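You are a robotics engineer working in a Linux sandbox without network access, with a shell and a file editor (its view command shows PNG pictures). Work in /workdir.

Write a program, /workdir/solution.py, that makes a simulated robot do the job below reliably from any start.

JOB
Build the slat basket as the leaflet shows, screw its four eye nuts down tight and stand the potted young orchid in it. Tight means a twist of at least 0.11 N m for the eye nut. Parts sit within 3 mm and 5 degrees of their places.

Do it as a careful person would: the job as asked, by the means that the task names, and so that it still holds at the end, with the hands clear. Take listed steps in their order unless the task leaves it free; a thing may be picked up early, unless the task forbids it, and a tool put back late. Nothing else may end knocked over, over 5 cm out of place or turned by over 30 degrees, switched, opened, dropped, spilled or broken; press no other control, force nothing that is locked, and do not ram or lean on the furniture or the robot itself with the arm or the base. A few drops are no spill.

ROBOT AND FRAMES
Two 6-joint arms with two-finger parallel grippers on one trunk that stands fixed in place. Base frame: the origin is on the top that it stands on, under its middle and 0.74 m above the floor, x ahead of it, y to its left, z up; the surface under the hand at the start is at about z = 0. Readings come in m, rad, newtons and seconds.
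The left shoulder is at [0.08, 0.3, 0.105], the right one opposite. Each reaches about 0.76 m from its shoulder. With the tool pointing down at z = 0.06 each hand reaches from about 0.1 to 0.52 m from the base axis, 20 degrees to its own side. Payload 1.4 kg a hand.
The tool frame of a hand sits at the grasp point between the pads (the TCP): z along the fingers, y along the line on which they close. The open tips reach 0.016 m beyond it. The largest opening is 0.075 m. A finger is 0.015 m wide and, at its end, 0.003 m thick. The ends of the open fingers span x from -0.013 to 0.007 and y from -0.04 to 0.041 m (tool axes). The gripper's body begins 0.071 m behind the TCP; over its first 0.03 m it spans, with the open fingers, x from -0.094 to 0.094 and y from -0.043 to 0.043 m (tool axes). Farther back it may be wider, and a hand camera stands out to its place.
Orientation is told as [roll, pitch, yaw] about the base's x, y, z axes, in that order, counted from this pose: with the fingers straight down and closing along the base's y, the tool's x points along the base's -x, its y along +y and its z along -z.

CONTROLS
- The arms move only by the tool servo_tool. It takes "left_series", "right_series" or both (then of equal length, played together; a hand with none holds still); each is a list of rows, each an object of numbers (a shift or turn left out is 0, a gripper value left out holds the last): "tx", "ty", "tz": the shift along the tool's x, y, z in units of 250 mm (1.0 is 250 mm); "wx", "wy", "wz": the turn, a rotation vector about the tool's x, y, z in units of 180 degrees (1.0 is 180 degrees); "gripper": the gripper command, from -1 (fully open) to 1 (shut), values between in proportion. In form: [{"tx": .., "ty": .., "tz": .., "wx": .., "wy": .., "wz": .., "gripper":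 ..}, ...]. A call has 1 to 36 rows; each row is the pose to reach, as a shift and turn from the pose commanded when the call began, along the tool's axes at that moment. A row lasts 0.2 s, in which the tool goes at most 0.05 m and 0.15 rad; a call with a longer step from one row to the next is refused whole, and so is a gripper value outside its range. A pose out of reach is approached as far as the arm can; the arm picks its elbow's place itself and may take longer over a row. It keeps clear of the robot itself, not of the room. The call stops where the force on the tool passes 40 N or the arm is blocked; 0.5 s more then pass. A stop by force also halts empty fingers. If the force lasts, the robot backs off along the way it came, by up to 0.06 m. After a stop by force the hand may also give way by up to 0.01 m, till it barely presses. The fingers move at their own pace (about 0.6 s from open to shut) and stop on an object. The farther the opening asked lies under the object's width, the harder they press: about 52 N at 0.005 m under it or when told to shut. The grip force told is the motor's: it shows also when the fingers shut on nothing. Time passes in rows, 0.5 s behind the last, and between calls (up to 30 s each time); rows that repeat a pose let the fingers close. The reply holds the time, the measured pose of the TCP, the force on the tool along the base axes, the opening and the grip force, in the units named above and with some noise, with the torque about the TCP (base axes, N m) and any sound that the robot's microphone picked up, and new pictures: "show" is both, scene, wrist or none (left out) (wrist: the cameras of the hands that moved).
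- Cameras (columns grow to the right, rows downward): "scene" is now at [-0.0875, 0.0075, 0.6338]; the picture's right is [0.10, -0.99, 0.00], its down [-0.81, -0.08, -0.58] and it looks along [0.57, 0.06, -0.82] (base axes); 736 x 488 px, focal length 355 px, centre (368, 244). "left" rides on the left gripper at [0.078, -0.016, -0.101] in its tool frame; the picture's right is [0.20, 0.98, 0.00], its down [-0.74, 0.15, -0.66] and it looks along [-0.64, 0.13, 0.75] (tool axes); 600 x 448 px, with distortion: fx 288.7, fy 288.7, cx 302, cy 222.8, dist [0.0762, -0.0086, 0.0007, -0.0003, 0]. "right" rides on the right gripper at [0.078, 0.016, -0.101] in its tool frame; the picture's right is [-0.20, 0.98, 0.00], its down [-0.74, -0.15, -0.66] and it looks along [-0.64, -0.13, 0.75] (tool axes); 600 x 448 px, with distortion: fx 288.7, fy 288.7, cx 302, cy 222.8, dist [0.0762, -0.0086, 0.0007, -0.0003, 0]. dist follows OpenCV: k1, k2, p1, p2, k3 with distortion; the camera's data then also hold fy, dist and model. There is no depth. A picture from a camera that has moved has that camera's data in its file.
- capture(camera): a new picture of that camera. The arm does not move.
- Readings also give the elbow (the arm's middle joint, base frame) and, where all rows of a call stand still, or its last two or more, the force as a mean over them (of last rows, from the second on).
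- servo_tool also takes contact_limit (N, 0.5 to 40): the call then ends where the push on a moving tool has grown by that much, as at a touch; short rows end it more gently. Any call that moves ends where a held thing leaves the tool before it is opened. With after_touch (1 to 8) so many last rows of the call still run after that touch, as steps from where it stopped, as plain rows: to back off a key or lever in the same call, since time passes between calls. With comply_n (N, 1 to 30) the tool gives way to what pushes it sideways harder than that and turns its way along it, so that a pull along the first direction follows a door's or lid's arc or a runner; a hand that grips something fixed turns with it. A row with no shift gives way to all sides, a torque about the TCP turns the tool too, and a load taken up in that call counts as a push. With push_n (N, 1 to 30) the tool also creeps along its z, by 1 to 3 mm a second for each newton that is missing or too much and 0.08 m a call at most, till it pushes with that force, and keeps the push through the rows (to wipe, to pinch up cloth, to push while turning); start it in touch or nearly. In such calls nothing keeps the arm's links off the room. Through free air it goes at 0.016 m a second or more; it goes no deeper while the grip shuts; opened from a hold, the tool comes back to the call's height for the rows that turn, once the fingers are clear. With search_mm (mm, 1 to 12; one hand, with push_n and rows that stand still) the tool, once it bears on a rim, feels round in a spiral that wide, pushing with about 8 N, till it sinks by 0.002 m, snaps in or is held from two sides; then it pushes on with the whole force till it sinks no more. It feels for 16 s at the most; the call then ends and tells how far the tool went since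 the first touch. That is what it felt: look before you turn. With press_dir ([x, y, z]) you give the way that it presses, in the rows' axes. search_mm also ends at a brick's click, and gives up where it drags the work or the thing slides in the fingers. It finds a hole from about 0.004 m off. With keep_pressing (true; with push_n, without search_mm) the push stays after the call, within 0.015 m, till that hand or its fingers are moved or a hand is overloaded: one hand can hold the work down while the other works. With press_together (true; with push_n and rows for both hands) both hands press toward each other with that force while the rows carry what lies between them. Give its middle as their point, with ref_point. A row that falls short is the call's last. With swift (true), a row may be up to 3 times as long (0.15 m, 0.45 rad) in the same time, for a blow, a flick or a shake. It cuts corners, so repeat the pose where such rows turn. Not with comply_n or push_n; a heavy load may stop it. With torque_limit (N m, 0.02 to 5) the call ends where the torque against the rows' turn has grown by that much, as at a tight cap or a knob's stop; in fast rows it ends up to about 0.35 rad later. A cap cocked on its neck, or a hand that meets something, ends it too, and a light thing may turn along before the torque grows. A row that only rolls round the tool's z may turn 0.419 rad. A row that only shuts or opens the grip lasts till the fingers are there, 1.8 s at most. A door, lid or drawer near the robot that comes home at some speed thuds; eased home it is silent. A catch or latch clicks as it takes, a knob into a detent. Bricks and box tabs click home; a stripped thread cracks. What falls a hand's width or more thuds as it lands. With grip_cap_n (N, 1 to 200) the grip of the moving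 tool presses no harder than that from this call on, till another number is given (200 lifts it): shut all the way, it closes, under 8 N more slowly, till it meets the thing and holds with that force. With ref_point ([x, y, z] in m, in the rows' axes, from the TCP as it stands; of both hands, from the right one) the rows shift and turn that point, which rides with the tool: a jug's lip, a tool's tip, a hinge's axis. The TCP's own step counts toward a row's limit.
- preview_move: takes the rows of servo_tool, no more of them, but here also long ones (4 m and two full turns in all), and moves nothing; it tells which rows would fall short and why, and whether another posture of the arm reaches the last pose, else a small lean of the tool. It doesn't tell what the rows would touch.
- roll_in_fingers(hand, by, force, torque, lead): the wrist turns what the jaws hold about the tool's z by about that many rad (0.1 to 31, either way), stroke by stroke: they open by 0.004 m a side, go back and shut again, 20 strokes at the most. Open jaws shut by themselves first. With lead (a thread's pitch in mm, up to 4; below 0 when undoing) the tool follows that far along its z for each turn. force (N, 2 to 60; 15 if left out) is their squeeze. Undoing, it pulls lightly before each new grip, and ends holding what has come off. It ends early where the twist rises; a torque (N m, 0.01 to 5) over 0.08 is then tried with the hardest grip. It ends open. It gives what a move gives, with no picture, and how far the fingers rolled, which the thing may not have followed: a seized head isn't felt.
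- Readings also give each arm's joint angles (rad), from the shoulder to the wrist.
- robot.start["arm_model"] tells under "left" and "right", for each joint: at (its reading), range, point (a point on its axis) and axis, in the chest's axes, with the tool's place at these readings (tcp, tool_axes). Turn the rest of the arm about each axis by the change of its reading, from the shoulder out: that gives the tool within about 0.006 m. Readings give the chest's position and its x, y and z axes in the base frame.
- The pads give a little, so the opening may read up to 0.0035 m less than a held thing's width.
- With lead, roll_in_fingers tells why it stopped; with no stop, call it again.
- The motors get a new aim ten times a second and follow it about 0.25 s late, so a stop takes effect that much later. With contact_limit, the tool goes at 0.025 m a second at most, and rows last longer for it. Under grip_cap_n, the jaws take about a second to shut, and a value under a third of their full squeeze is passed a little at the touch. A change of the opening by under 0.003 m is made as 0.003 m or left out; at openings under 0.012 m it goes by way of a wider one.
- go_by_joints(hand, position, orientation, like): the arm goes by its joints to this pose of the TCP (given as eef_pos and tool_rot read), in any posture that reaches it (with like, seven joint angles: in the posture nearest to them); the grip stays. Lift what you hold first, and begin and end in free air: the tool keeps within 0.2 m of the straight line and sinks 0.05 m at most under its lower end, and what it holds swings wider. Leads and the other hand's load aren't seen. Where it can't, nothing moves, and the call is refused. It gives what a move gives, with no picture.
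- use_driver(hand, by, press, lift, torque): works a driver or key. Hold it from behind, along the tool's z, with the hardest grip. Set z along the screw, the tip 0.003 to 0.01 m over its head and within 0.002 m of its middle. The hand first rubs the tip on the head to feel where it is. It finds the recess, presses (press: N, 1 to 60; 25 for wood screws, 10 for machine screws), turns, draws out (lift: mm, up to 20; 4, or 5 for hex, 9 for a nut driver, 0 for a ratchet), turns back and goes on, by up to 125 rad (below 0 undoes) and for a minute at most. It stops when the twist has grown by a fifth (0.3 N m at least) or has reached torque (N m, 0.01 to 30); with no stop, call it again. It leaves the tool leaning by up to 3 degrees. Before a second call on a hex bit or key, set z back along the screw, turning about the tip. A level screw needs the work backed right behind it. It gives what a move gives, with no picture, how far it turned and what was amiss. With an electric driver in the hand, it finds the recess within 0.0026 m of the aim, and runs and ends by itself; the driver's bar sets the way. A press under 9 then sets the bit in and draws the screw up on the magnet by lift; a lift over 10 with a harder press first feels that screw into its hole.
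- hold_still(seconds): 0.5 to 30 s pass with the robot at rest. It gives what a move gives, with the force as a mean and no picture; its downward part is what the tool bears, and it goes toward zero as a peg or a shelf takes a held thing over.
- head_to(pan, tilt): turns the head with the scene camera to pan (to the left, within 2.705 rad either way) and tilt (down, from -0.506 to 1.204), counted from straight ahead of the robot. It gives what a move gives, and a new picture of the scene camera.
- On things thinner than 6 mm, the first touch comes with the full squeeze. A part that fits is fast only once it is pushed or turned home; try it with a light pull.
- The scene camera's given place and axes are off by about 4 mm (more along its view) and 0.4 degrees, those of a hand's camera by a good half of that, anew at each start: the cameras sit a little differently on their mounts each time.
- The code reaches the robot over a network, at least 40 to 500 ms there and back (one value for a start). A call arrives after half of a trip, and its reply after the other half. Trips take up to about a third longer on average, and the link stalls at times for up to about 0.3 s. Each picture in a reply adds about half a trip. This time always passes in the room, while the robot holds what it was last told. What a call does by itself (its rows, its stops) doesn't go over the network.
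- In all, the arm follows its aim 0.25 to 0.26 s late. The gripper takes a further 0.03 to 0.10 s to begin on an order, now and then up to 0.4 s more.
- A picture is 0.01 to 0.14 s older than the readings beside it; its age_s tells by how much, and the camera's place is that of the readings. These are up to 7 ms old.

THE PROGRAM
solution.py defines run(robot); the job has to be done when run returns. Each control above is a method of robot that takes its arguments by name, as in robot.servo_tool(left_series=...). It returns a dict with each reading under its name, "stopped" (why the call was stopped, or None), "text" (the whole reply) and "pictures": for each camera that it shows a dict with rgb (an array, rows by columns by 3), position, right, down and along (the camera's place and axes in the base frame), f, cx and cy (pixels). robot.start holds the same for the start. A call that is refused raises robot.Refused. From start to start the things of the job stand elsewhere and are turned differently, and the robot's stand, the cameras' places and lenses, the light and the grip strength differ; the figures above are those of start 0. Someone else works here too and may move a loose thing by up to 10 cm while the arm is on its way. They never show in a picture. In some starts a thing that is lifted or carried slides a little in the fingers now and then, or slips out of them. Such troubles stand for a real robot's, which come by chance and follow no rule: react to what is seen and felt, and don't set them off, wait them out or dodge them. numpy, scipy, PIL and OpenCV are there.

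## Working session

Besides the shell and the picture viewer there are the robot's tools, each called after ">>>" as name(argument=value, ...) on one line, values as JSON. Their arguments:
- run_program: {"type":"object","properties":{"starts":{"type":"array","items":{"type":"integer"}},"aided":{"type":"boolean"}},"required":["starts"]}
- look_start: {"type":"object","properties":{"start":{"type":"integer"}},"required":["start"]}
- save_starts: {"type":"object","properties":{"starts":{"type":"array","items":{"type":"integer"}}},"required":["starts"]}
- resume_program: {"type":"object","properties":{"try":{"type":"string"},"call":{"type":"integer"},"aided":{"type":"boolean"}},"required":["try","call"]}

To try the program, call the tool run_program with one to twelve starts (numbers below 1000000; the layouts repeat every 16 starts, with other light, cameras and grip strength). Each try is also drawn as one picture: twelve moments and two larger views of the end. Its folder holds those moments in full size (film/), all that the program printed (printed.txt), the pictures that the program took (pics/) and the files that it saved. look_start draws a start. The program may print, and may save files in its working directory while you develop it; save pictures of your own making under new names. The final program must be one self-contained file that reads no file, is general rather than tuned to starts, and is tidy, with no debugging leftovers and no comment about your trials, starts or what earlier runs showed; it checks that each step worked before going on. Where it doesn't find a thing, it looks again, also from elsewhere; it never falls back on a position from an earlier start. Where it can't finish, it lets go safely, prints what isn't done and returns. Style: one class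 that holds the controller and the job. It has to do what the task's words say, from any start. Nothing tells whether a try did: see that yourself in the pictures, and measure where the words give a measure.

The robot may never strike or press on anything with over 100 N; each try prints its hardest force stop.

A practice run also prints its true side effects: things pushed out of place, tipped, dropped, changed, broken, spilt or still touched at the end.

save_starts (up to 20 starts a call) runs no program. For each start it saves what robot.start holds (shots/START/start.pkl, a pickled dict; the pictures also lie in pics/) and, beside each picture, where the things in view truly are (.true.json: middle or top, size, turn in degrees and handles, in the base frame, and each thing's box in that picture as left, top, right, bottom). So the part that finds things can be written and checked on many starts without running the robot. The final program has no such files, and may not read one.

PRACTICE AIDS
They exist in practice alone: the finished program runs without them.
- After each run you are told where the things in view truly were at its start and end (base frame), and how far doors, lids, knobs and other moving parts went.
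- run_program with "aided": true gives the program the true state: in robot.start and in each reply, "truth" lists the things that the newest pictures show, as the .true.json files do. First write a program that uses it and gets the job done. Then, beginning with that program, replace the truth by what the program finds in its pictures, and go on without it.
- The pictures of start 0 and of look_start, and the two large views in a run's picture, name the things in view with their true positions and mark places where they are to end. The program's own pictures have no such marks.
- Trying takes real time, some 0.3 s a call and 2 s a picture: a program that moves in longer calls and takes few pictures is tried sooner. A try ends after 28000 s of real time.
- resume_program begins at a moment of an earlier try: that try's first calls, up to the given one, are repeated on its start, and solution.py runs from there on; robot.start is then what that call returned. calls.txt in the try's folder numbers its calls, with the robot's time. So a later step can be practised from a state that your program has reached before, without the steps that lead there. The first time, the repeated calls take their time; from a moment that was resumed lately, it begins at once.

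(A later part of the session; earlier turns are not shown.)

```bash
cd /workdir && cat src/b_vision.py
```

```text
# ---------------------------------------------------------------- pictures

def picture_pose(picture):
    axes = np.array([picture['right'], picture['down'], picture['along']]).T
    return frame(Rotation.from_matrix(axes).as_matrix(), picture['position'])


def make_view(picture, pose):
    """A picture prepared for matching, with the camera's pose and lens."""
    rgb = np.asarray(picture['rgb'], np.float32)
    return SimpleNamespace(
        pose=pose, focal=np.array([picture['f'], picture.get('fy', picture['f'])]),
        centre=np.array([picture['cx'], picture['cy']]), lens=np.array(picture.get('dist', np.zeros(5)), float),
        rgb=rgb, tones=cv2.GaussianBlur(16 * np.sqrt(rgb), (0, 0), 0.7), colours=colour_maps(rgb),
        open=np.ones(rgb.shape[:2], np.uint8), hand=None)


def colour_maps(rgb):
    """For each part colour, how well each pixel matches it (0 to 1), judged against the green top."""
    logs = np.log(cv2.GaussianBlur(rgb, (0, 0), 0.8) + 6)
    red, yellow = logs[..., 0] - logs[..., 1], logs[..., 1] - logs[..., 2]
    top = (red < np.percentile(red, 25)) & (logs[..., 1] > 3.3)
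    if top.any():
        red, yellow = red - np.median(red[top]), yellow - np.median(yellow[top])

    def above(values, limit, softness):
        return np.clip((values - limit) / softness + 0.5, 0, 1)

    warm = above(red + 0.6 * yellow, 0.27, 0.1)
    brass = above(yellow - 0.5 * red, 0.25, 0.12) * above(red, 0.1, 0.1)
    ruddy = above(red - yellow, 0.21, 0.1)
    maps = {NOTHING: 1 - warm, PALE: warm * (1 - ruddy) * (1 - brass), DARK: warm * ruddy, BRASS: brass,
            GREEN: above(-abs(red + 0.02), -0.1, 0.04) * above(-abs(yellow), -0.2, 0.08),
            ANY: above(red + 0.6 * yellow, 0.3, 0.55)}
    return np.stack([maps[k] for k in range(len(maps))]).astype(np.float32)


def project(view, points):
    """Pixels of points given in the base frame; far outside the picture where they are out of view."""
    local = (points - view.pose[:3, 3]) @ view.pose[:3, :3]
    depth = np.maximum(local[..., 2], 1e-3)
    x, y = np.clip(local[..., 0] / depth, -2, 2), np.clip(local[..., 1] / depth, -2, 2)
    k1, k2, p1, p2, k3 = view.lens
    r2 = np.minimum(x * x + y * y, 3)
    gain = 1 + r2 * (k1 + r2 * (k2 + r2 * k3))
    bent = np.stack([x * gain + 2 * p1 * x * y + p2 * (r2 + 2 * x * x),
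                     y * gain + p1 * (r2 + 2 * y * y) + 2 * p2 * x * y], axis=-1)
    return bent * view.focal + view.centre


def sample(image, pixels):
    pixels = pixels.astype(np.float32)
    grid = pixels if pixels.ndim == 3 else pixels[:, None]
    values = cv2.remap(image, grid, None, cv2.INTER_LINEAR, borderMode=cv2.BORDER_CONSTANT)
    return values if pixels.ndim == 3 else values[:, 0]


def cover(view, points, margin):
    """Mark the picture as hidden behind the convex body with these corners."""
    hull = cv2.convexHull(np.round(project(view, points)).astype(np.int32))
    cv2.fillConvexPoly(view.open, hull, 0)
    cv2.polylines(view.open, [hull], True, 0, 2 * margin + 1)


def in_sight(view, points, others=()):
    """Which points lie in the picture and are hidden neither by the robot nor by the other things."""
    pixels = project(view, points)
    height, width = view.open.shape
    seen = (pixels > 4).all(1) & (pixels < [width - 5, height - 5]).all(1) & (points[:, 2] > -0.02)
    seen &= sample(view.open, pixels) > 0
    for shape, pose in others:
        back = inv(pose)
        eye, local = place(back, view.pose[:3, 3]), place(back, points)
        for shift in 0.0015 * np.vstack([view.pose[:3, :2].T, -view.pose[:3, :2].T]) @ pose[:3, :3]:
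            seen &= cast(shape, eye, local + shift)[0] > 1
    return seen


def probes(view, shape, pose, others=()):
    """Points (in the shape's frame) just either side of its edges, with the colour due there."""
    eye = place(inv(pose), view.pose[:3, 3])
    points, tangents = outline(shape, eye)
    reach = np.maximum(0.0018, 1.6 * norm(points - eye, axis=1, keepdims=True) / view.focal[0])
    side = unit(np.cross(tangents, points - eye)) * reach
    points = np.vstack([points + side, points - side])
    points = points[in_sight(view, place(pose, points), others)]
    colours = cast(shape, eye, points)[1]
    return points[colours != ANY], colours[colours != ANY]


def colour_match(view, points, colours, poses):
    """For each pose, the mean over the due colours of how well the picture shows them."""
    pixels = project(view, place(poses, points))
    seen = sample(view.open, pixels)
    kinds = [k for k in np.unique(colours) if (colours == k).sum() > 3]
    weights = np.sqrt([(colours == k).sum() for k in kinds])
    scores = [np.where(seen[:, colours == k], sample(view.colours[k], pixels[:, colours == k]), 0.4).mean(1)
              for k in kinds]
    return weights @ np.array(scores) / weights.sum() if kinds else np.zeros(len(poses))


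def rough_poses(view, shape, guess, covariance, others, rng):
    """A few poses near the guess at which the shape's colours match the picture best."""
    points, colours = probes(view, shape, guess, others)
    if len(points) < 20:
        return []
    few = rng.permutation(len(points))[:300]
    points, colours = points[few], colours[few]
    root = np.linalg.cholesky(covariance)

    def merit(draws):
        return colour_match(view, points, colours, nudge(guess, draws @ root.T)) - 0.002 * (draws ** 2).sum(1)

    draws = 1.3 * rng.normal(size=(1200, 6))
    draws = draws[np.argsort(-merit(draws))[:60]]
    spots = project(view, place(nudge(guess, draws @ root.T), points[:20]))
    found, left = [], np.ones(len(draws), bool)
    while left.any() and len(found) < 3:
        best = np.argmax(left)
        left &= norm(spots - spots[best], axis=2).mean(1) > 6
        draw = draws[best]
        for size in (0.5, 0.3, 0.2, 0.1):
            near = draw + size * rng.normal(size=(120, 6)) * (np.arange(120) > 0)[:, None]
            draw = near[np.argmax(merit(near))]
        found.append(nudge(guess, root @ draw))
    return found


def find_edges(view, pixels, normals, radius):
    """Along each normal, the distance to the clearest colour step nearby and its strength."""
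    steps = np.arange(-radius - 1, radius + 1.01, 0.5)
    line = pixels[:, None] + steps[None, :, None] * normals[:, None]
    along = (normals[:, ::-1] * [-1, 1])[:, None]
    profile = sum(sample(view.tones, line + k * along) for k in (-1, 0, 1)) / 3
    slope, steps = norm(profile[:, 2:] - profile[:, :-2], axis=2), steps[1:-1]
    peaks = (slope[:, 1:-1] >= slope[:, :-2]) & (slope[:, 1:-1] >= slope[:, 2:])
    merit = peaks * np.sqrt(slope[:, 1:-1]) * np.exp(-0.5 * (steps[1:-1] / radius) ** 2)
    rows, best = np.arange(len(pixels)), merit.argmax(1) + 1
    before, at, after = slope[rows, best - 1], slope[rows, best], slope[rows, best + 1]
    fine = 0.25 * (before - after) / np.minimum(before - 2 * at + after, -1e-6)
    return steps[best] + np.clip(fine, -0.5, 0.5), at * peaks.any(1)


def refine(view, shape, pose, guess, covariance, others=(), radii=(5, 4, 3, 2, 2, 1.5, 1.5)):
    """Pull the shape's edges onto those of the picture, starting from the pose."""
    prior = inv(covariance)
    for radius in radii:
        points, tangents = outline(shape, place(inv(pose), view.pose[:3, 3]))
        points, tangents = place(pose, points), tangents @ pose[:3, :3].T
        seen = in_sight(view, points, others) & ((points[:, 2] > 0.004) | (not shape.boxes))
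        if seen.sum() < 15:
            return None
        points, tangents = points[seen], tangents[seen]
        pixels = project(view, points)
        slopes = np.stack([project(view, points + 1e-5 * axis) - pixels for axis in EYE], axis=2) / 1e-5
        normals = unit(np.einsum('nij,nj->ni', slopes, tangents)[:, ::-1] * [1, -1])
        gaps, strength = find_edges(view, pixels, normals, radius)
        push = np.einsum('ni,nij->nj', normals, slopes)
        rows = np.c_[np.cross(points - pose[:3, 3], push), push]
        trust = np.clip((strength - 1.5) / 6, 0, 1) / EDGE_NOISE ** 2
        step = np.zeros(6)
        for scale in (radius / 2, radius / 3, radius / 4):
            weights = trust / (1 + ((gaps - rows @ step) / scale) ** 2)
            information = rows.T @ (rows * weights[:, None])
            step = np.linalg.solve(information + prior, rows.T @ (weights * gaps) - prior @ offset(guess, pose))
        pose = nudge(pose, step)
    shift = offset(guess, pose)
    on_edge = (abs(gaps - rows @ step) < 0.7) & (strength > 2.5)
    colour = colour_match(view, *probes(view, shape, pose, others), pose[None])[0]
    return SimpleNamespace(pose=pose, information=information, count=len(points), edges=on_edge.mean(),
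                           colour=colour, surprise=shift @ prior @ shift)


def locate(view, shape, guess, covariance, others=(), rough=True):
    """The best fit of the shape near the guess, or None if the picture doesn't show it there."""
    starts = [guess]
    if rough:
        starts += rough_poses(view, shape, guess, covariance, others, np.random.default_rng(0))
    fits = [refine(view, shape, start, guess, covariance, others) for start in starts]
    fits = [fit for fit in fits if fit and fit.edges > 0.5 and fit.colour > 0.5 and fit.surprise < 60]
    return max(fits, key=lambda fit: merit(fit) - 0.002 * fit.surprise, default=None)


# ---------------------------------------------------------------- the table from above

def from_above(view, images, level, hidden):
    """Pictures laid out over the grid at a height, with a stand-in value where the view is blocked."""
    pixels = project(view, GRID + level * UP)
    seen = sample(view.open, pixels) > 0
    return [np.where(seen, sample(image, pixels), np.float32(hidden)) for image in images]


def cells(points):
    """Rows and columns of the grid under these points."""
    index = np.rint((points[..., :2] - GRID[0, 0, :2]) / CELL).astype(int)
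    return np.clip(index[..., 0], 0, GRID.shape[0] - 1), np.clip(index[..., 1], 0, GRID.shape[1] - 1)


def disc(radius):
    return cv2.getStructuringElement(cv2.MORPH_ELLIPSE, (2 * round(radius / CELL) + 1,) * 2)


def distances(free):
    """How far each cell is from the nearest one that isn't free."""
    return CELL * cv2.distanceTransform(free.astype(np.uint8), cv2.DIST_L2, 5)


def stamp(heights, points):
    """Raise a height map to the top of a convex body."""
    mask = np.zeros(heights.shape, np.uint8)
    cv2.fillConvexPoly(mask, cv2.convexHull(np.stack(cells(points)[::-1], axis=1).astype(np.int32)), 1)
    np.maximum(heights, mask * np.float32(points[:, 2].max()), out=heights)


def closeness(points, field):
    """For each set of points, the cost of how far it reaches into the field's margins."""
    under = cells(points)
    return sum(cost * np.clip((heights[under] - points[..., 2] - 0.003).max(-1) / 0.004, 0, 1)
               for cost, heights in zip(MARGINS.values(), field))


def sightings(view, half, colour, level, within, count):
    """Feet, the likeliest first, at which a patch of this half size shows in the colour with the
    green top round it."""
    inner, outer = from_above(view, view.colours[[colour, GREEN]], level, 0)
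    spots = GRID[within & (cv2.blur(inner, (3, 3)) > 0.2)]
    spots = spots[np.random.default_rng(0).permutation(len(spots))[:2500]]
    inner = np.maximum(inner, from_above(view, [0 * view.colours[colour]], level, 0.4)[0])
    lattice = np.array(list(itertools.product(*(np.linspace(-1, 1, 3 + int(size / 0.012)) for size in half), [0])))
    core = lattice * [*half, 0] * 0.8
    rim = lattice[abs(lattice).max(1) == 1] * np.add([*half, 0], 0.016)
    yaws = np.arange(0, np.pi, np.pi / 36) if max(half) > 0.03 else np.zeros(1)
    scores = np.array([sum(weight * image[cells(spots[:, None] + points @ about(2, yaw).T)].mean(1)
                           for weight, image, points in ((1, inner, core), (0.5, outer, rim))) for yaw in yaws])
    best, feet = scores.max(0), []
    while len(feet) < count and best.max(initial=0) > 0.6:
        foot = flat(*spots[best.argmax(), :2], yaws[scores[:, best.argmax()].argmax()])
        best[(abs(place(inv(foot), spots)[:, :2]) < np.add(half, 0.016)).all(1)] = 0
        feet.append(foot)
    return feet


def silhouette_match(view, shape, pose):
    """How well a small shape's silhouette matches the picture nearby, and its pose where it does so best."""
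    eye, step, back = view.pose[:3, 3], 0.0015, inv(pose)
    middle = place(pose, np.vstack(shape.pieces).mean(0))
    across = unit(np.cross(middle - eye, view.pose[:3, 1]))
    axes = np.array([across, unit(np.cross(middle - eye, across))]) * step
    screen = middle + np.stack(np.mgrid[-26:27, -26:27], axis=-1) @ axes
    pixels = project(view, screen)
    image = sample(view.colours[ANY], pixels) * sample(view.open, pixels)
    window = screen[8:-8, 8:-8]
    filled = np.isfinite(cast(shape, place(back, eye), place(back, window.reshape(-1, 3)))[0])
    blur = 1.1 * norm(middle - eye) / view.focal[0] / step
    template = cv2.GaussianBlur(filled.reshape(window.shape[:2]).astype(np.float32), (0, 0), blur)
    scores = cv2.matchTemplate(image, template, cv2.TM_CCOEFF_NORMED)
    ray = middle + np.subtract(np.unravel_index(scores.argmax(), scores.shape), 8) @ axes - eye
    return scores.max(), frame(EYE, eye + ray * (middle - eye)[2] / ray[2] - middle) @ pose


def holes_show(view, pose):
    """How much darker than the wood beside them the places of a slat's upper holes are."""
    up = np.sign(pose[2, 2]) * LAYER / 2
    holes, beside = (place(pose, [(-x, 0, up), (x, 0, up)]) for x in (SPAN / 2, SPAN / 2 - 0.012))
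    seen = in_sight(view, holes) & in_sight(view, beside)
    light = [sample(view.rgb.sum(2), project(view, points)) + 10 for points in (holes, beside)]
    return (1 - light[0] / light[1])[seen].max() if seen.any() else None


def merit(fit):
    return fit.edges + fit.colour


def identify(view, forms, foot):
    """The part that the picture shows near this foot, in which of its forms and just where; or None."""
    if forms[0].kind == 'nut':
        found = [(*silhouette_match(view, form.shape, foot @ flat(0, 0, yaw) @ form.rest), form)
                 for form in forms for yaw in np.arange(0, form.period, np.pi / 18)]
        match, pose, form = max(found, key=lambda entry: entry[0])
        score = 2 * match
    else:
        fit = locate(view, forms[0].shape, foot @ forms[0].rest, spread(0.01, 0.06, 0.006, 0.001))
        if not fit or fit.colour < 0.75:
            return None
        score, form, pose = merit(fit), forms[0], fit.pose
    return SimpleNamespace(form=form, shape=form.shape, pose=grounded(pose @ inv(form.rest)) @ form.rest, merit=score)


def fixtures(view):
    """Heights of what else stands on the table, and of the walls: whatever isn't seen to be green
    top, as high as it could be for all that the view shows."""
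    green = from_above(view, [view.colours[GREEN]], 0, 0)[0] > 0.5
    _, labels, stats, _ = cv2.connectedComponentsWithStats(cv2.erode(green.astype(np.uint8), disc(0.008)))
    large = (labels > 0) & (stats[labels, cv2.CC_STAT_AREA] > 0.01 / CELL ** 2)
    if not large.any():
        raise Setback('the table top is not in view')
    room = np.zeros(green.shape, np.float32)
    stamp(room, np.vstack([GRID[large], GRID[large] - EYE[0]]) + UP)
    room = cv2.dilate(room, disc(0.008)) > 0
    taken = (from_above(view, [view.colours[GREEN]], 0, 1)[0] < 0.5) & room & (GRID[..., 0] > 0.1)
    taken = cv2.morphologyEx(taken.astype(np.uint8), cv2.MORPH_OPEN, disc(0.008)) > 0
    heights, standing = np.zeros(green.shape, np.float32), taken
    for level in np.arange(0.01, 0.3, 0.01):
        heights[standing] = level
        standing = standing & (from_above(view, [view.colours[GREEN]], level, 0)[0] < 0.5)
    return np.where(room, np.minimum(heights, 0.03 + 2.5 * distances(taken)), np.float32(1))
```

```bash
cd /workdir && cat src/n_world.py src/o_plan.py
```

```text
    # ------------------------------------------------------------ finding things

    def things(self, but=None):
        """The basket and the loose parts, as far as they stand on the table."""
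        loads = [but, *(arm.load for arm in self.arms.values())]
        return [thing for thing in (self.basket, *self.parts)
                if thing.pose is not None and all(thing is not load for load in loads)]

    def forget(self, thing):
        self.parts = [part for part in self.parts if part is not thing]

    def missing(self, kind):
        return self.unused[kind] - sum(part.form.kind == kind for part in self.parts)

    def hide_robot(self, view):
        """Mark what the head's column and the arms hide from a camera."""
        if not view.hand:
            cover(view, np.vstack([end + 0.04 * BALL for end in np.array([(0, 0, 0), (-0.1, 0, 0.35)])]), 2)
        for hand, arm in self.arms.items():
            if hand != view.hand:
                tool, joints = forward(arm, self.angles(hand))
                cover(view, np.vstack([arm.base + z * UP + 0.048 * BALL for z in (0, 0.095)]), 2)
            if not view.hand:
                for ends in zip(joints, joints[1:]):
                    cover(view, np.vstack([end + 0.045 * BALL for end in ends]), 2)
                cover(view, place(tool, np.vstack([PALM, FINGER_EDGES])), 2)

    def within_reach(self):
        nearest = np.min([norm(GRID - arm.base, axis=2) for arm in self.arms.values()], axis=0)
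        return (nearest < 0.68) & (GRID[..., 0] > -0.1)

    def find_basket(self, view):
        """The basket's pose as this view shows it, or None. Its last known place is tried first."""
        basket = self.basket

        def guesses():
            if basket.pose is not None:
                yield [basket.pose]
            level = FLOOR_TOP + LAYER * len(basket.seats) / 4
            for foot in sightings(view, FLOOR.patch, ANY, level, self.within_reach(), 5):
                yield [foot @ flat(0, 0, quarter * np.pi / 2) for quarter in range(4 if basket.seats else 2)]

        for poses in guesses():
            fits = [locate(view, basket.shape, pose, spread(0.01, 0.08, 0.008, 0.001)) for pose in poses]
            best = max(filter(None, fits), key=merit, default=None)
            if best and merit(best) > 1.45:
                return grounded(best.pose)
        return None

    def find_parts(self, view):
        """Add the loose parts that this view shows to those already known."""
        def hide(thing):
            for piece in thing.shape.pieces:
                cover(view, place(thing.pose, piece), 1)

        for thing in self.things():
            hide(thing)
        for kind, forms in FORMS.items():
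            if self.missing(kind) > 0:
                form = forms[0]
                feet = sightings(view, form.patch, form.colour, form.level, self.within_reach(), self.missing(kind) + 4)
                found = filter(None, (identify(view, forms, foot) for foot in feet))
                for part in sorted(found, key=lambda part: -part.merit):
                    alone = all(apart(part.pose, thing.pose) > 0.015 for thing in self.things())
                    if alone and self.missing(kind) > 0 and part.merit > 1.45:
                        self.parts.append(part)
                        hide(part)

    def scene_view(self, pan, tilt):
        picture = self.call('head_to', pan=pan, tilt=tilt)['pictures']['scene']
        view = make_view(picture, picture_pose(picture))
        if self.scene_error is not None:
            view.pose[:2, 3] += self.scene_error
        self.hide_robot(view)
        return view

    def survey(self):
        """Find the basket, the loose parts and whatever else stands on the table."""
        for hand in HANDS:
            self.park(hand)
        for pan, tilt in ((0.0, 1.0), (0.3, 0.85), (-0.3, 1.15)):
            view = self.scene_view(pan, tilt)
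            pose = self.find_basket(view)
            if pose is not None:
                break
        else:
            raise Setback('the basket is not to be seen')
        self.basket.pose, self.parts = pose, []
        self.site = pose if self.sited else self.site
        self.find_parts(view)
        self.fixtures = fixtures(view)
        for hand in HANDS:
            if any(self.missing(kind) for kind in COUNTS):
                self.search(hand)

    def search(self, hand):
        """Look for the parts that are still missing with a hand's camera, all round its arm."""
        arm = self.arms[hand]
        self.calibrate(hand)
        for swing in np.sign(arm.base[1]) * np.array([-0.5, 0.3, 1.1, -1.2]):
            reach, lean = np.meshgrid([0.16, 0.22, 0.28], [0, 0.3, -0.3])
            poses = flat(*arm.base[:2], swing) @ frame(about(1, -lean.ravel()) @ DOWN, np.outer(reach, EYE[0]) + 0.16 * UP)
            costs = self.rate(hand, poses, WIDEST, self.field())
            if costs.min() < 4 and any(self.missing(kind) for kind in COUNTS):
                self.travel(hand, poses[costs.argmin()], WIDEST, look=True)
                view = self.look(hand)
                self.hide_robot(view)
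                self.find_parts(view)

    def sight(self, view, thing, side, yaw):
        """The fit of a thing in a hand's view, within these errors of its known pose; or None."""
        arm = self.arms[view.hand]
        others = [(other.shape, other.pose) for other in self.things(but=thing)
                  if other.form.kind in ('floor', 'orchid') and apart(other.pose, thing.pose) < 0.2]
        if arm.load:
            others.append((arm.load.shape, view.tool @ arm.load.held))
        doubt = self.seen_doubt(view, thing.pose, arm.doubt) + spread(0.003, yaw, side, 0.001)
        fit = locate(view, thing.shape, thing.pose, doubt, others)
        return fit if fit and merit(fit) > 1.3 else None

    def sight_load(self, view):
        """Find out how the load sits in the fingers."""
        self.check_load(view.hand)
        load = self.arms[view.hand].load
        axes = np.kron(np.eye(2), view.tool[:3, :3])
        fit = locate(view, load.shape, view.tool @ load.held, axes @ np.diag(np.square(load.form.play)) @ axes.T)
        if fit:
            load.held = inv(view.tool) @ fit.pose
        return bool(fit)

    def calibrate(self, hand):
        """Learn an arm's errors by looking at the basket from postures as unlike as can be."""
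        arm, basket = self.arms[hand], self.basket
        if arm.calibrated:
            return
        bearing = np.arctan2(*(basket.pose[:2, 3] - arm.base[:2])[::-1])
        yaw, tilt, lean, back, height = np.array(list(itertools.product(
            bearing + np.arange(-3, 4) * 0.45, (0, 0.3, 0.6), (-0.35, 0, 0.35), (-0.02, 0.06, 0.14, 0.22), (0.145, 0.18)))).T
        poses = flat(*basket.pose[:2, 3], yaw) @ frame(about(1, -tilt) @ about(0, lean) @ DOWN, np.c_[-back, 0 * back, height])
        middles = place(inv(poses @ arm.mount), basket.pose[None, :3, 3] + FLOOR_TOP * UP)[:, 0]
        costs = self.rate(hand, poses, WIDEST, self.field()) + 8 * norm(middles, axis=1)
        costs[(abs(middles[:, :2]) > middles[:, 2:] * [0.5, 0.45]).any(1)] = np.inf
        angles, unlike = inverse(arm, poses)[0], np.full(len(poses), 1.5)
        arm.stands.append([*basket.pose[:2, 3], yaw_of(basket.pose)])
        first, wanted, seen = basket.pose, 3 if len(arm.sightings) > 3 else 5, 0
        for _ in range(wanted + 2):
            best = (costs - 2 * unlike).argmin()
            if seen == wanted or costs[best] > 12:
                break
            unlike, costs[best] = np.minimum(unlike, norm((angles - angles[best]) * [2, 2, 2, 2, 2, 1], axis=1)), np.inf
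            self.travel(hand, poses[best], WIDEST, look=True)
            view = self.look(hand)
            fit = self.sight(view, basket, 0.003 if seen else 0.008, 0.02)
            if fit:
                self.learn_errors(view, fit)
                seen += 1
        if seen < 3:
            raise Setback('the basket is not where it was seen')
        arm.calibrated = True
        if self.scene_error is None:
            self.scene_error = basket.pose[:2, 3] - first[:2, 3]
            self.fixtures = np.roll(self.fixtures, np.rint(self.scene_error / CELL).astype(int), (0, 1))
            for part in self.parts:
                part.pose = flat(*self.scene_error) @ part.pose
    # ------------------------------------------------------------ finding room

    def field(self, things=None, table=0.0, extra=()):
        """Height maps of the fixtures, the robot's feet and these things, grown by each of the margins."""
        heights = np.maximum(self.fixtures, np.float32(table))
        stamp(heights, 0.04 * BALL + 0.6 * UP)
        for arm in self.arms.values():
            stamp(heights, arm.base + 0.055 * BALL + 0.1 * UP)
            stamp(heights, arm.base + BALL * [0.055, 0.15, 0.006])
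        things = self.things() if things is None else things
        for shape, pose in [*((thing.shape, thing.pose) for thing in things), *extra]:
            for piece in shape.pieces:
                stamp(heights, place(pose, piece))
        return [cv2.dilate(heights + np.float32(margin) * (heights > 0), disc(margin)) for margin in MARGINS]

    def crowding(self, hand, angles, opening, field, load=None):
        """The cost of how near hand, arm and load come to other things in these postures."""
        tool, joints = forward(self.arms[hand], angles)
        carried = [PALM] + [(FINGER_EDGES + [0, opening / 2, 0]) * [1, side, 1] for side in (-1, 1)]
        if load:
            carried.append(place(load.held, np.vstack(load.shape.pieces)))
        links = (joints[:, 1:, None] + 0.045 * BALL[8:]).reshape(len(angles), 18, 3)
        return closeness(np.concatenate([place(tool, np.vstack(carried)), links], axis=1), field)

    def rate(self, hand, poses, opening=0.0, field=None):
        """The cost of tool poses, for being near the arm's limits or crowded; infinite if out of reach."""
        angles, margins = inverse(self.arms[hand], poses)
        reached = margins > 0.05
        costs = np.where(reached, 0.08 / np.maximum(margins, 0.05), np.inf)
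        if field is not None:
            costs[reached] += self.crowding(hand, angles[reached], opening, field)
        return costs

    def ladder(self, hand, pose):
        """Heights and joint angles of steps up from a pose, with the tool leaned outward and drawn in
        no more than its reach demands."""
        arm = self.arms[hand]
        outward = unit((pose[:3, 3] - arm.base) * [1, 1, 0])
        lean, draw = (values.ravel() for values in np.meshgrid(np.arange(0, 1, 0.04), np.arange(0, 0.3, 0.01)))
        heights, rungs = [pose[2, 3]], [inverse(arm, pose)[0]]
        for lift in np.arange(0.02, 0.3 - pose[2, 3], 0.02):
            steps = np.c_[np.outer(lean, np.cross(outward, UP)), lift * UP - np.outer(draw, outward)]
            angles, margins = inverse(arm, nudge(pose, steps))
            costs = np.where(margins > 0.03, lean + 6 * draw, np.inf)
            if np.isfinite(costs.min()):
                heights.append(pose[2, 3] + lift)
                rungs.append(angles[costs.argmin()])
        return np.array(heights), np.array(rungs)

    def travel(self, hand, goal, opening=None, look=False):
        """Go to a pose, or with None to the parking posture, as low as whatever stands in between allows."""
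        arm = self.arms[hand]
        if goal is not None:
            self.park(HANDS[hand == HANDS[0]])
        parking = np.ones(1), PARKED[None]
        ladders = (self.ladder(hand, self.tool(hand)) if self.tool(hand)[2, 3] < 0.3 else (np.ones(1), self.angles(hand)[None]),
                   parking if goal is None else self.ladder(hand, goal))
        field, ways = self.field(table=0.001), []
        for height in np.arange(0.04, 0.32, 0.02):
            up, down = (rungs[:np.searchsorted(heights, height) + 1] for heights, rungs in ladders)
            across = np.linspace(up[-1], down[-1], 40)
            costs = self.crowding(hand, across, max(self.opening(hand), opening or 0), field, arm.load)
            ways.append((costs.max() + 4 * costs.mean() + 2 * height, up[1:], across[-1:], down[-2::-1]))
        _, up, across, down = min(ways, key=lambda way: way[0])
        pace = np.r_[[0.7] * len(up), 1, [0.7] * len(down)]
        rows = self.rows_along(hand, np.vstack([up, across, down]), pace, arm.aim)
        arm.parked = False
        self.arrive(hand, rows + rows[-1:] * look, opening=opening, after=len(rows) // 2, look=look)
        arm.parked = goal is None

    def park(self, hand):
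        if not self.arms[hand].parked:
            self.travel(hand, None)

    # ------------------------------------------------------------ choosing

    def ways(self, kind):
        """The places that a thing of this kind can take next, and for each the poses that it has to pass."""
        if kind == 'floor':
            return [None, None], np.array([self.site @ flat(0, 0, flip, [0, 0.03]) for flip in (0, np.pi)])
        places, poses = zip(*ways_in(kind, self.basket.seats, self.basket.nuts))
        return places, self.site @ np.array(poses)

    def way_costs(self, hand, holds, poses, opening, field):
        """The cost of each way for each hold."""
        return self.rate(hand, poses @ inv(holds)[:, None, None], opening, field).mean(2)

    def grip_costs(self, form, poses, field):
        """By hand, pose and grip: the cost of picking a thing up there, and of getting it to its place from that hold."""
        costs, beside = [], self.field([part for part in self.parts if part.form is not form])
        for hand in HANDS:
            after = np.where(form.fit, 0.0, DETOUR)
            if form.becomes:
                after += DETOUR
            else:
                way = self.way_costs(hand, form.holds[form.fit], self.ways(form.kind)[1], form.width + 0.012, beside)
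                after[form.fit] = np.minimum(way.min(1), DETOUR)
            tools = poses[:, None] @ form.grips
            costs.append(after + form.costs + 0.3 * self.arms[hand].parked + self.rate(hand, tools, form.opening, field)
                         + self.rate(hand, raised(tools, form.hovers[0])) / 2)
        return np.array(costs)

    def choose_grip(self, things):
        """The hand, thing and grip that cost least."""
        costs = [self.grip_costs(thing.form, thing.pose[None], self.field(self.things(but=thing)))[:, 0] for thing in things]
        best = np.argmin([cost.min() for cost in costs])
        if costs[best].min() > 50:
            raise Setback(f'there is no way to grip the {things[best].form.kind}')
        hand, grip = np.unravel_index(costs[best].argmin(), costs[best].shape)
        return HANDS[hand], things[best], grip

    def choose_way(self, hand):
        """The place that the load is to take and its pose there (in the site's frame); None if the
        hand can't get it there from this hold."""
        load = self.arms[hand].load
        if load.form.becomes or not load.form.fit[load.grip]:
            return None
        places, poses = self.ways(load.form.kind)
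        costs = self.way_costs(hand, load.held[None], poses, load.form.width + 0.012, self.field(self.parts))[0]
        return (places[costs.argmin()], inv(self.site) @ poses[costs.argmin(), 0]) if costs.min() < 2 * DETOUR else None

    def choose_spot(self, hand):
        """A clear spot for the load from which it is easy to go on: the form it will rest in, its
        foot, and its pose as it is let go."""
        load, rng = self.arms[hand].load, np.random.default_rng(0)
        tipped = load.form.becomes and load.form.fit[load.grip]
        form, releases = (load.form.becomes, load.form.release) if tipped else (load.form, load.form.rest[None])
        field = self.field(extra=[] if self.sited else [(basket_shape(list(itertools.product(range(4), (-1, 1)))), self.site)])
        feet = flat(*rng.uniform((0.05, -0.55, 0), (0.55, 0.55, 2 * np.pi), (4000, 3)).T)
        costs = 2 * closeness(place(feet @ form.rest, np.vstack(form.shape.pieces)), field) + apart(feet, self.tool(hand))
        feet, costs = feet[costs < 12], costs[costs < 12]
        tools = feet[:, None] @ releases @ inv(load.held)
        putting = self.rate(hand, tools, load.form.opening, field) + self.rate(hand, raised(tools, 0.03)) / 2
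        costs += putting.min(1)
        few = np.argsort(costs + rng.uniform(0, 3, len(costs)))[:200]
        costs = costs[few] + self.grip_costs(form, feet[few] @ form.rest, field).min((0, 2))
        if not costs.min(initial=np.inf) < 50:
            raise Setback(f'there is no room for the {form.kind}')
        best = few[costs.argmin()]
        return form, feet[best], feet[best] @ releases[putting[best].argmin()]

    def in_the_way(self, site):
        """The parts that lie where the basket would stand."""
        def near(part):
            points = place(inv(site) @ part.pose, np.vstack(part.shape.pieces))
            return (abs(points[:, :2]).max(1) < LENGTH / 2 + (0.05 if part.form.kind == 'orchid' else 0.022)).any()
        return [part for part in self.parts if near(part)]

    def choose_site(self):
        """Where to build: there the arms reach all seats and rods well, and little has to be moved."""
        x, y, yaw = (values.ravel() for values in np.meshgrid(
            np.arange(0.16, 0.3, 0.02), np.arange(-0.12, 0.13, 0.03), np.arange(0, np.pi, np.pi / 12)))
        sites = np.concatenate([self.basket.pose[None], flat(x, y, yaw)])
        costs = np.r_[0, np.full(len(x), 3.0)] + closeness(place(sites, np.vstack(FLOOR.shape.pieces)), self.field([]))
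        for kind, (form, *_) in FORMS.items():
            ways, holds = ways_in(kind, [], []), form.holds[form.fit]
            holds = holds[np.unique(holds[:, 2, :3].round(2), axis=0, return_index=True)[1]]
            for spot in {spot for spot, _ in ways}:
                poses = np.array([poses for where, poses in ways if where == spot])
                tools = sites[:, None, None, None] @ (poses @ inv(holds)[:, None, None])
                each = np.array([self.rate(hand, tools).mean(3).min((1, 2)) for hand in HANDS])
                costs += each.min(0) + 0.25 * np.minimum(each.max(0), 3)
        order = np.argsort(costs)[:150]
        return sites[min(order, key=lambda k: costs[k] + 1.5 * len(self.in_the_way(sites[k])) * bool(k))]
```

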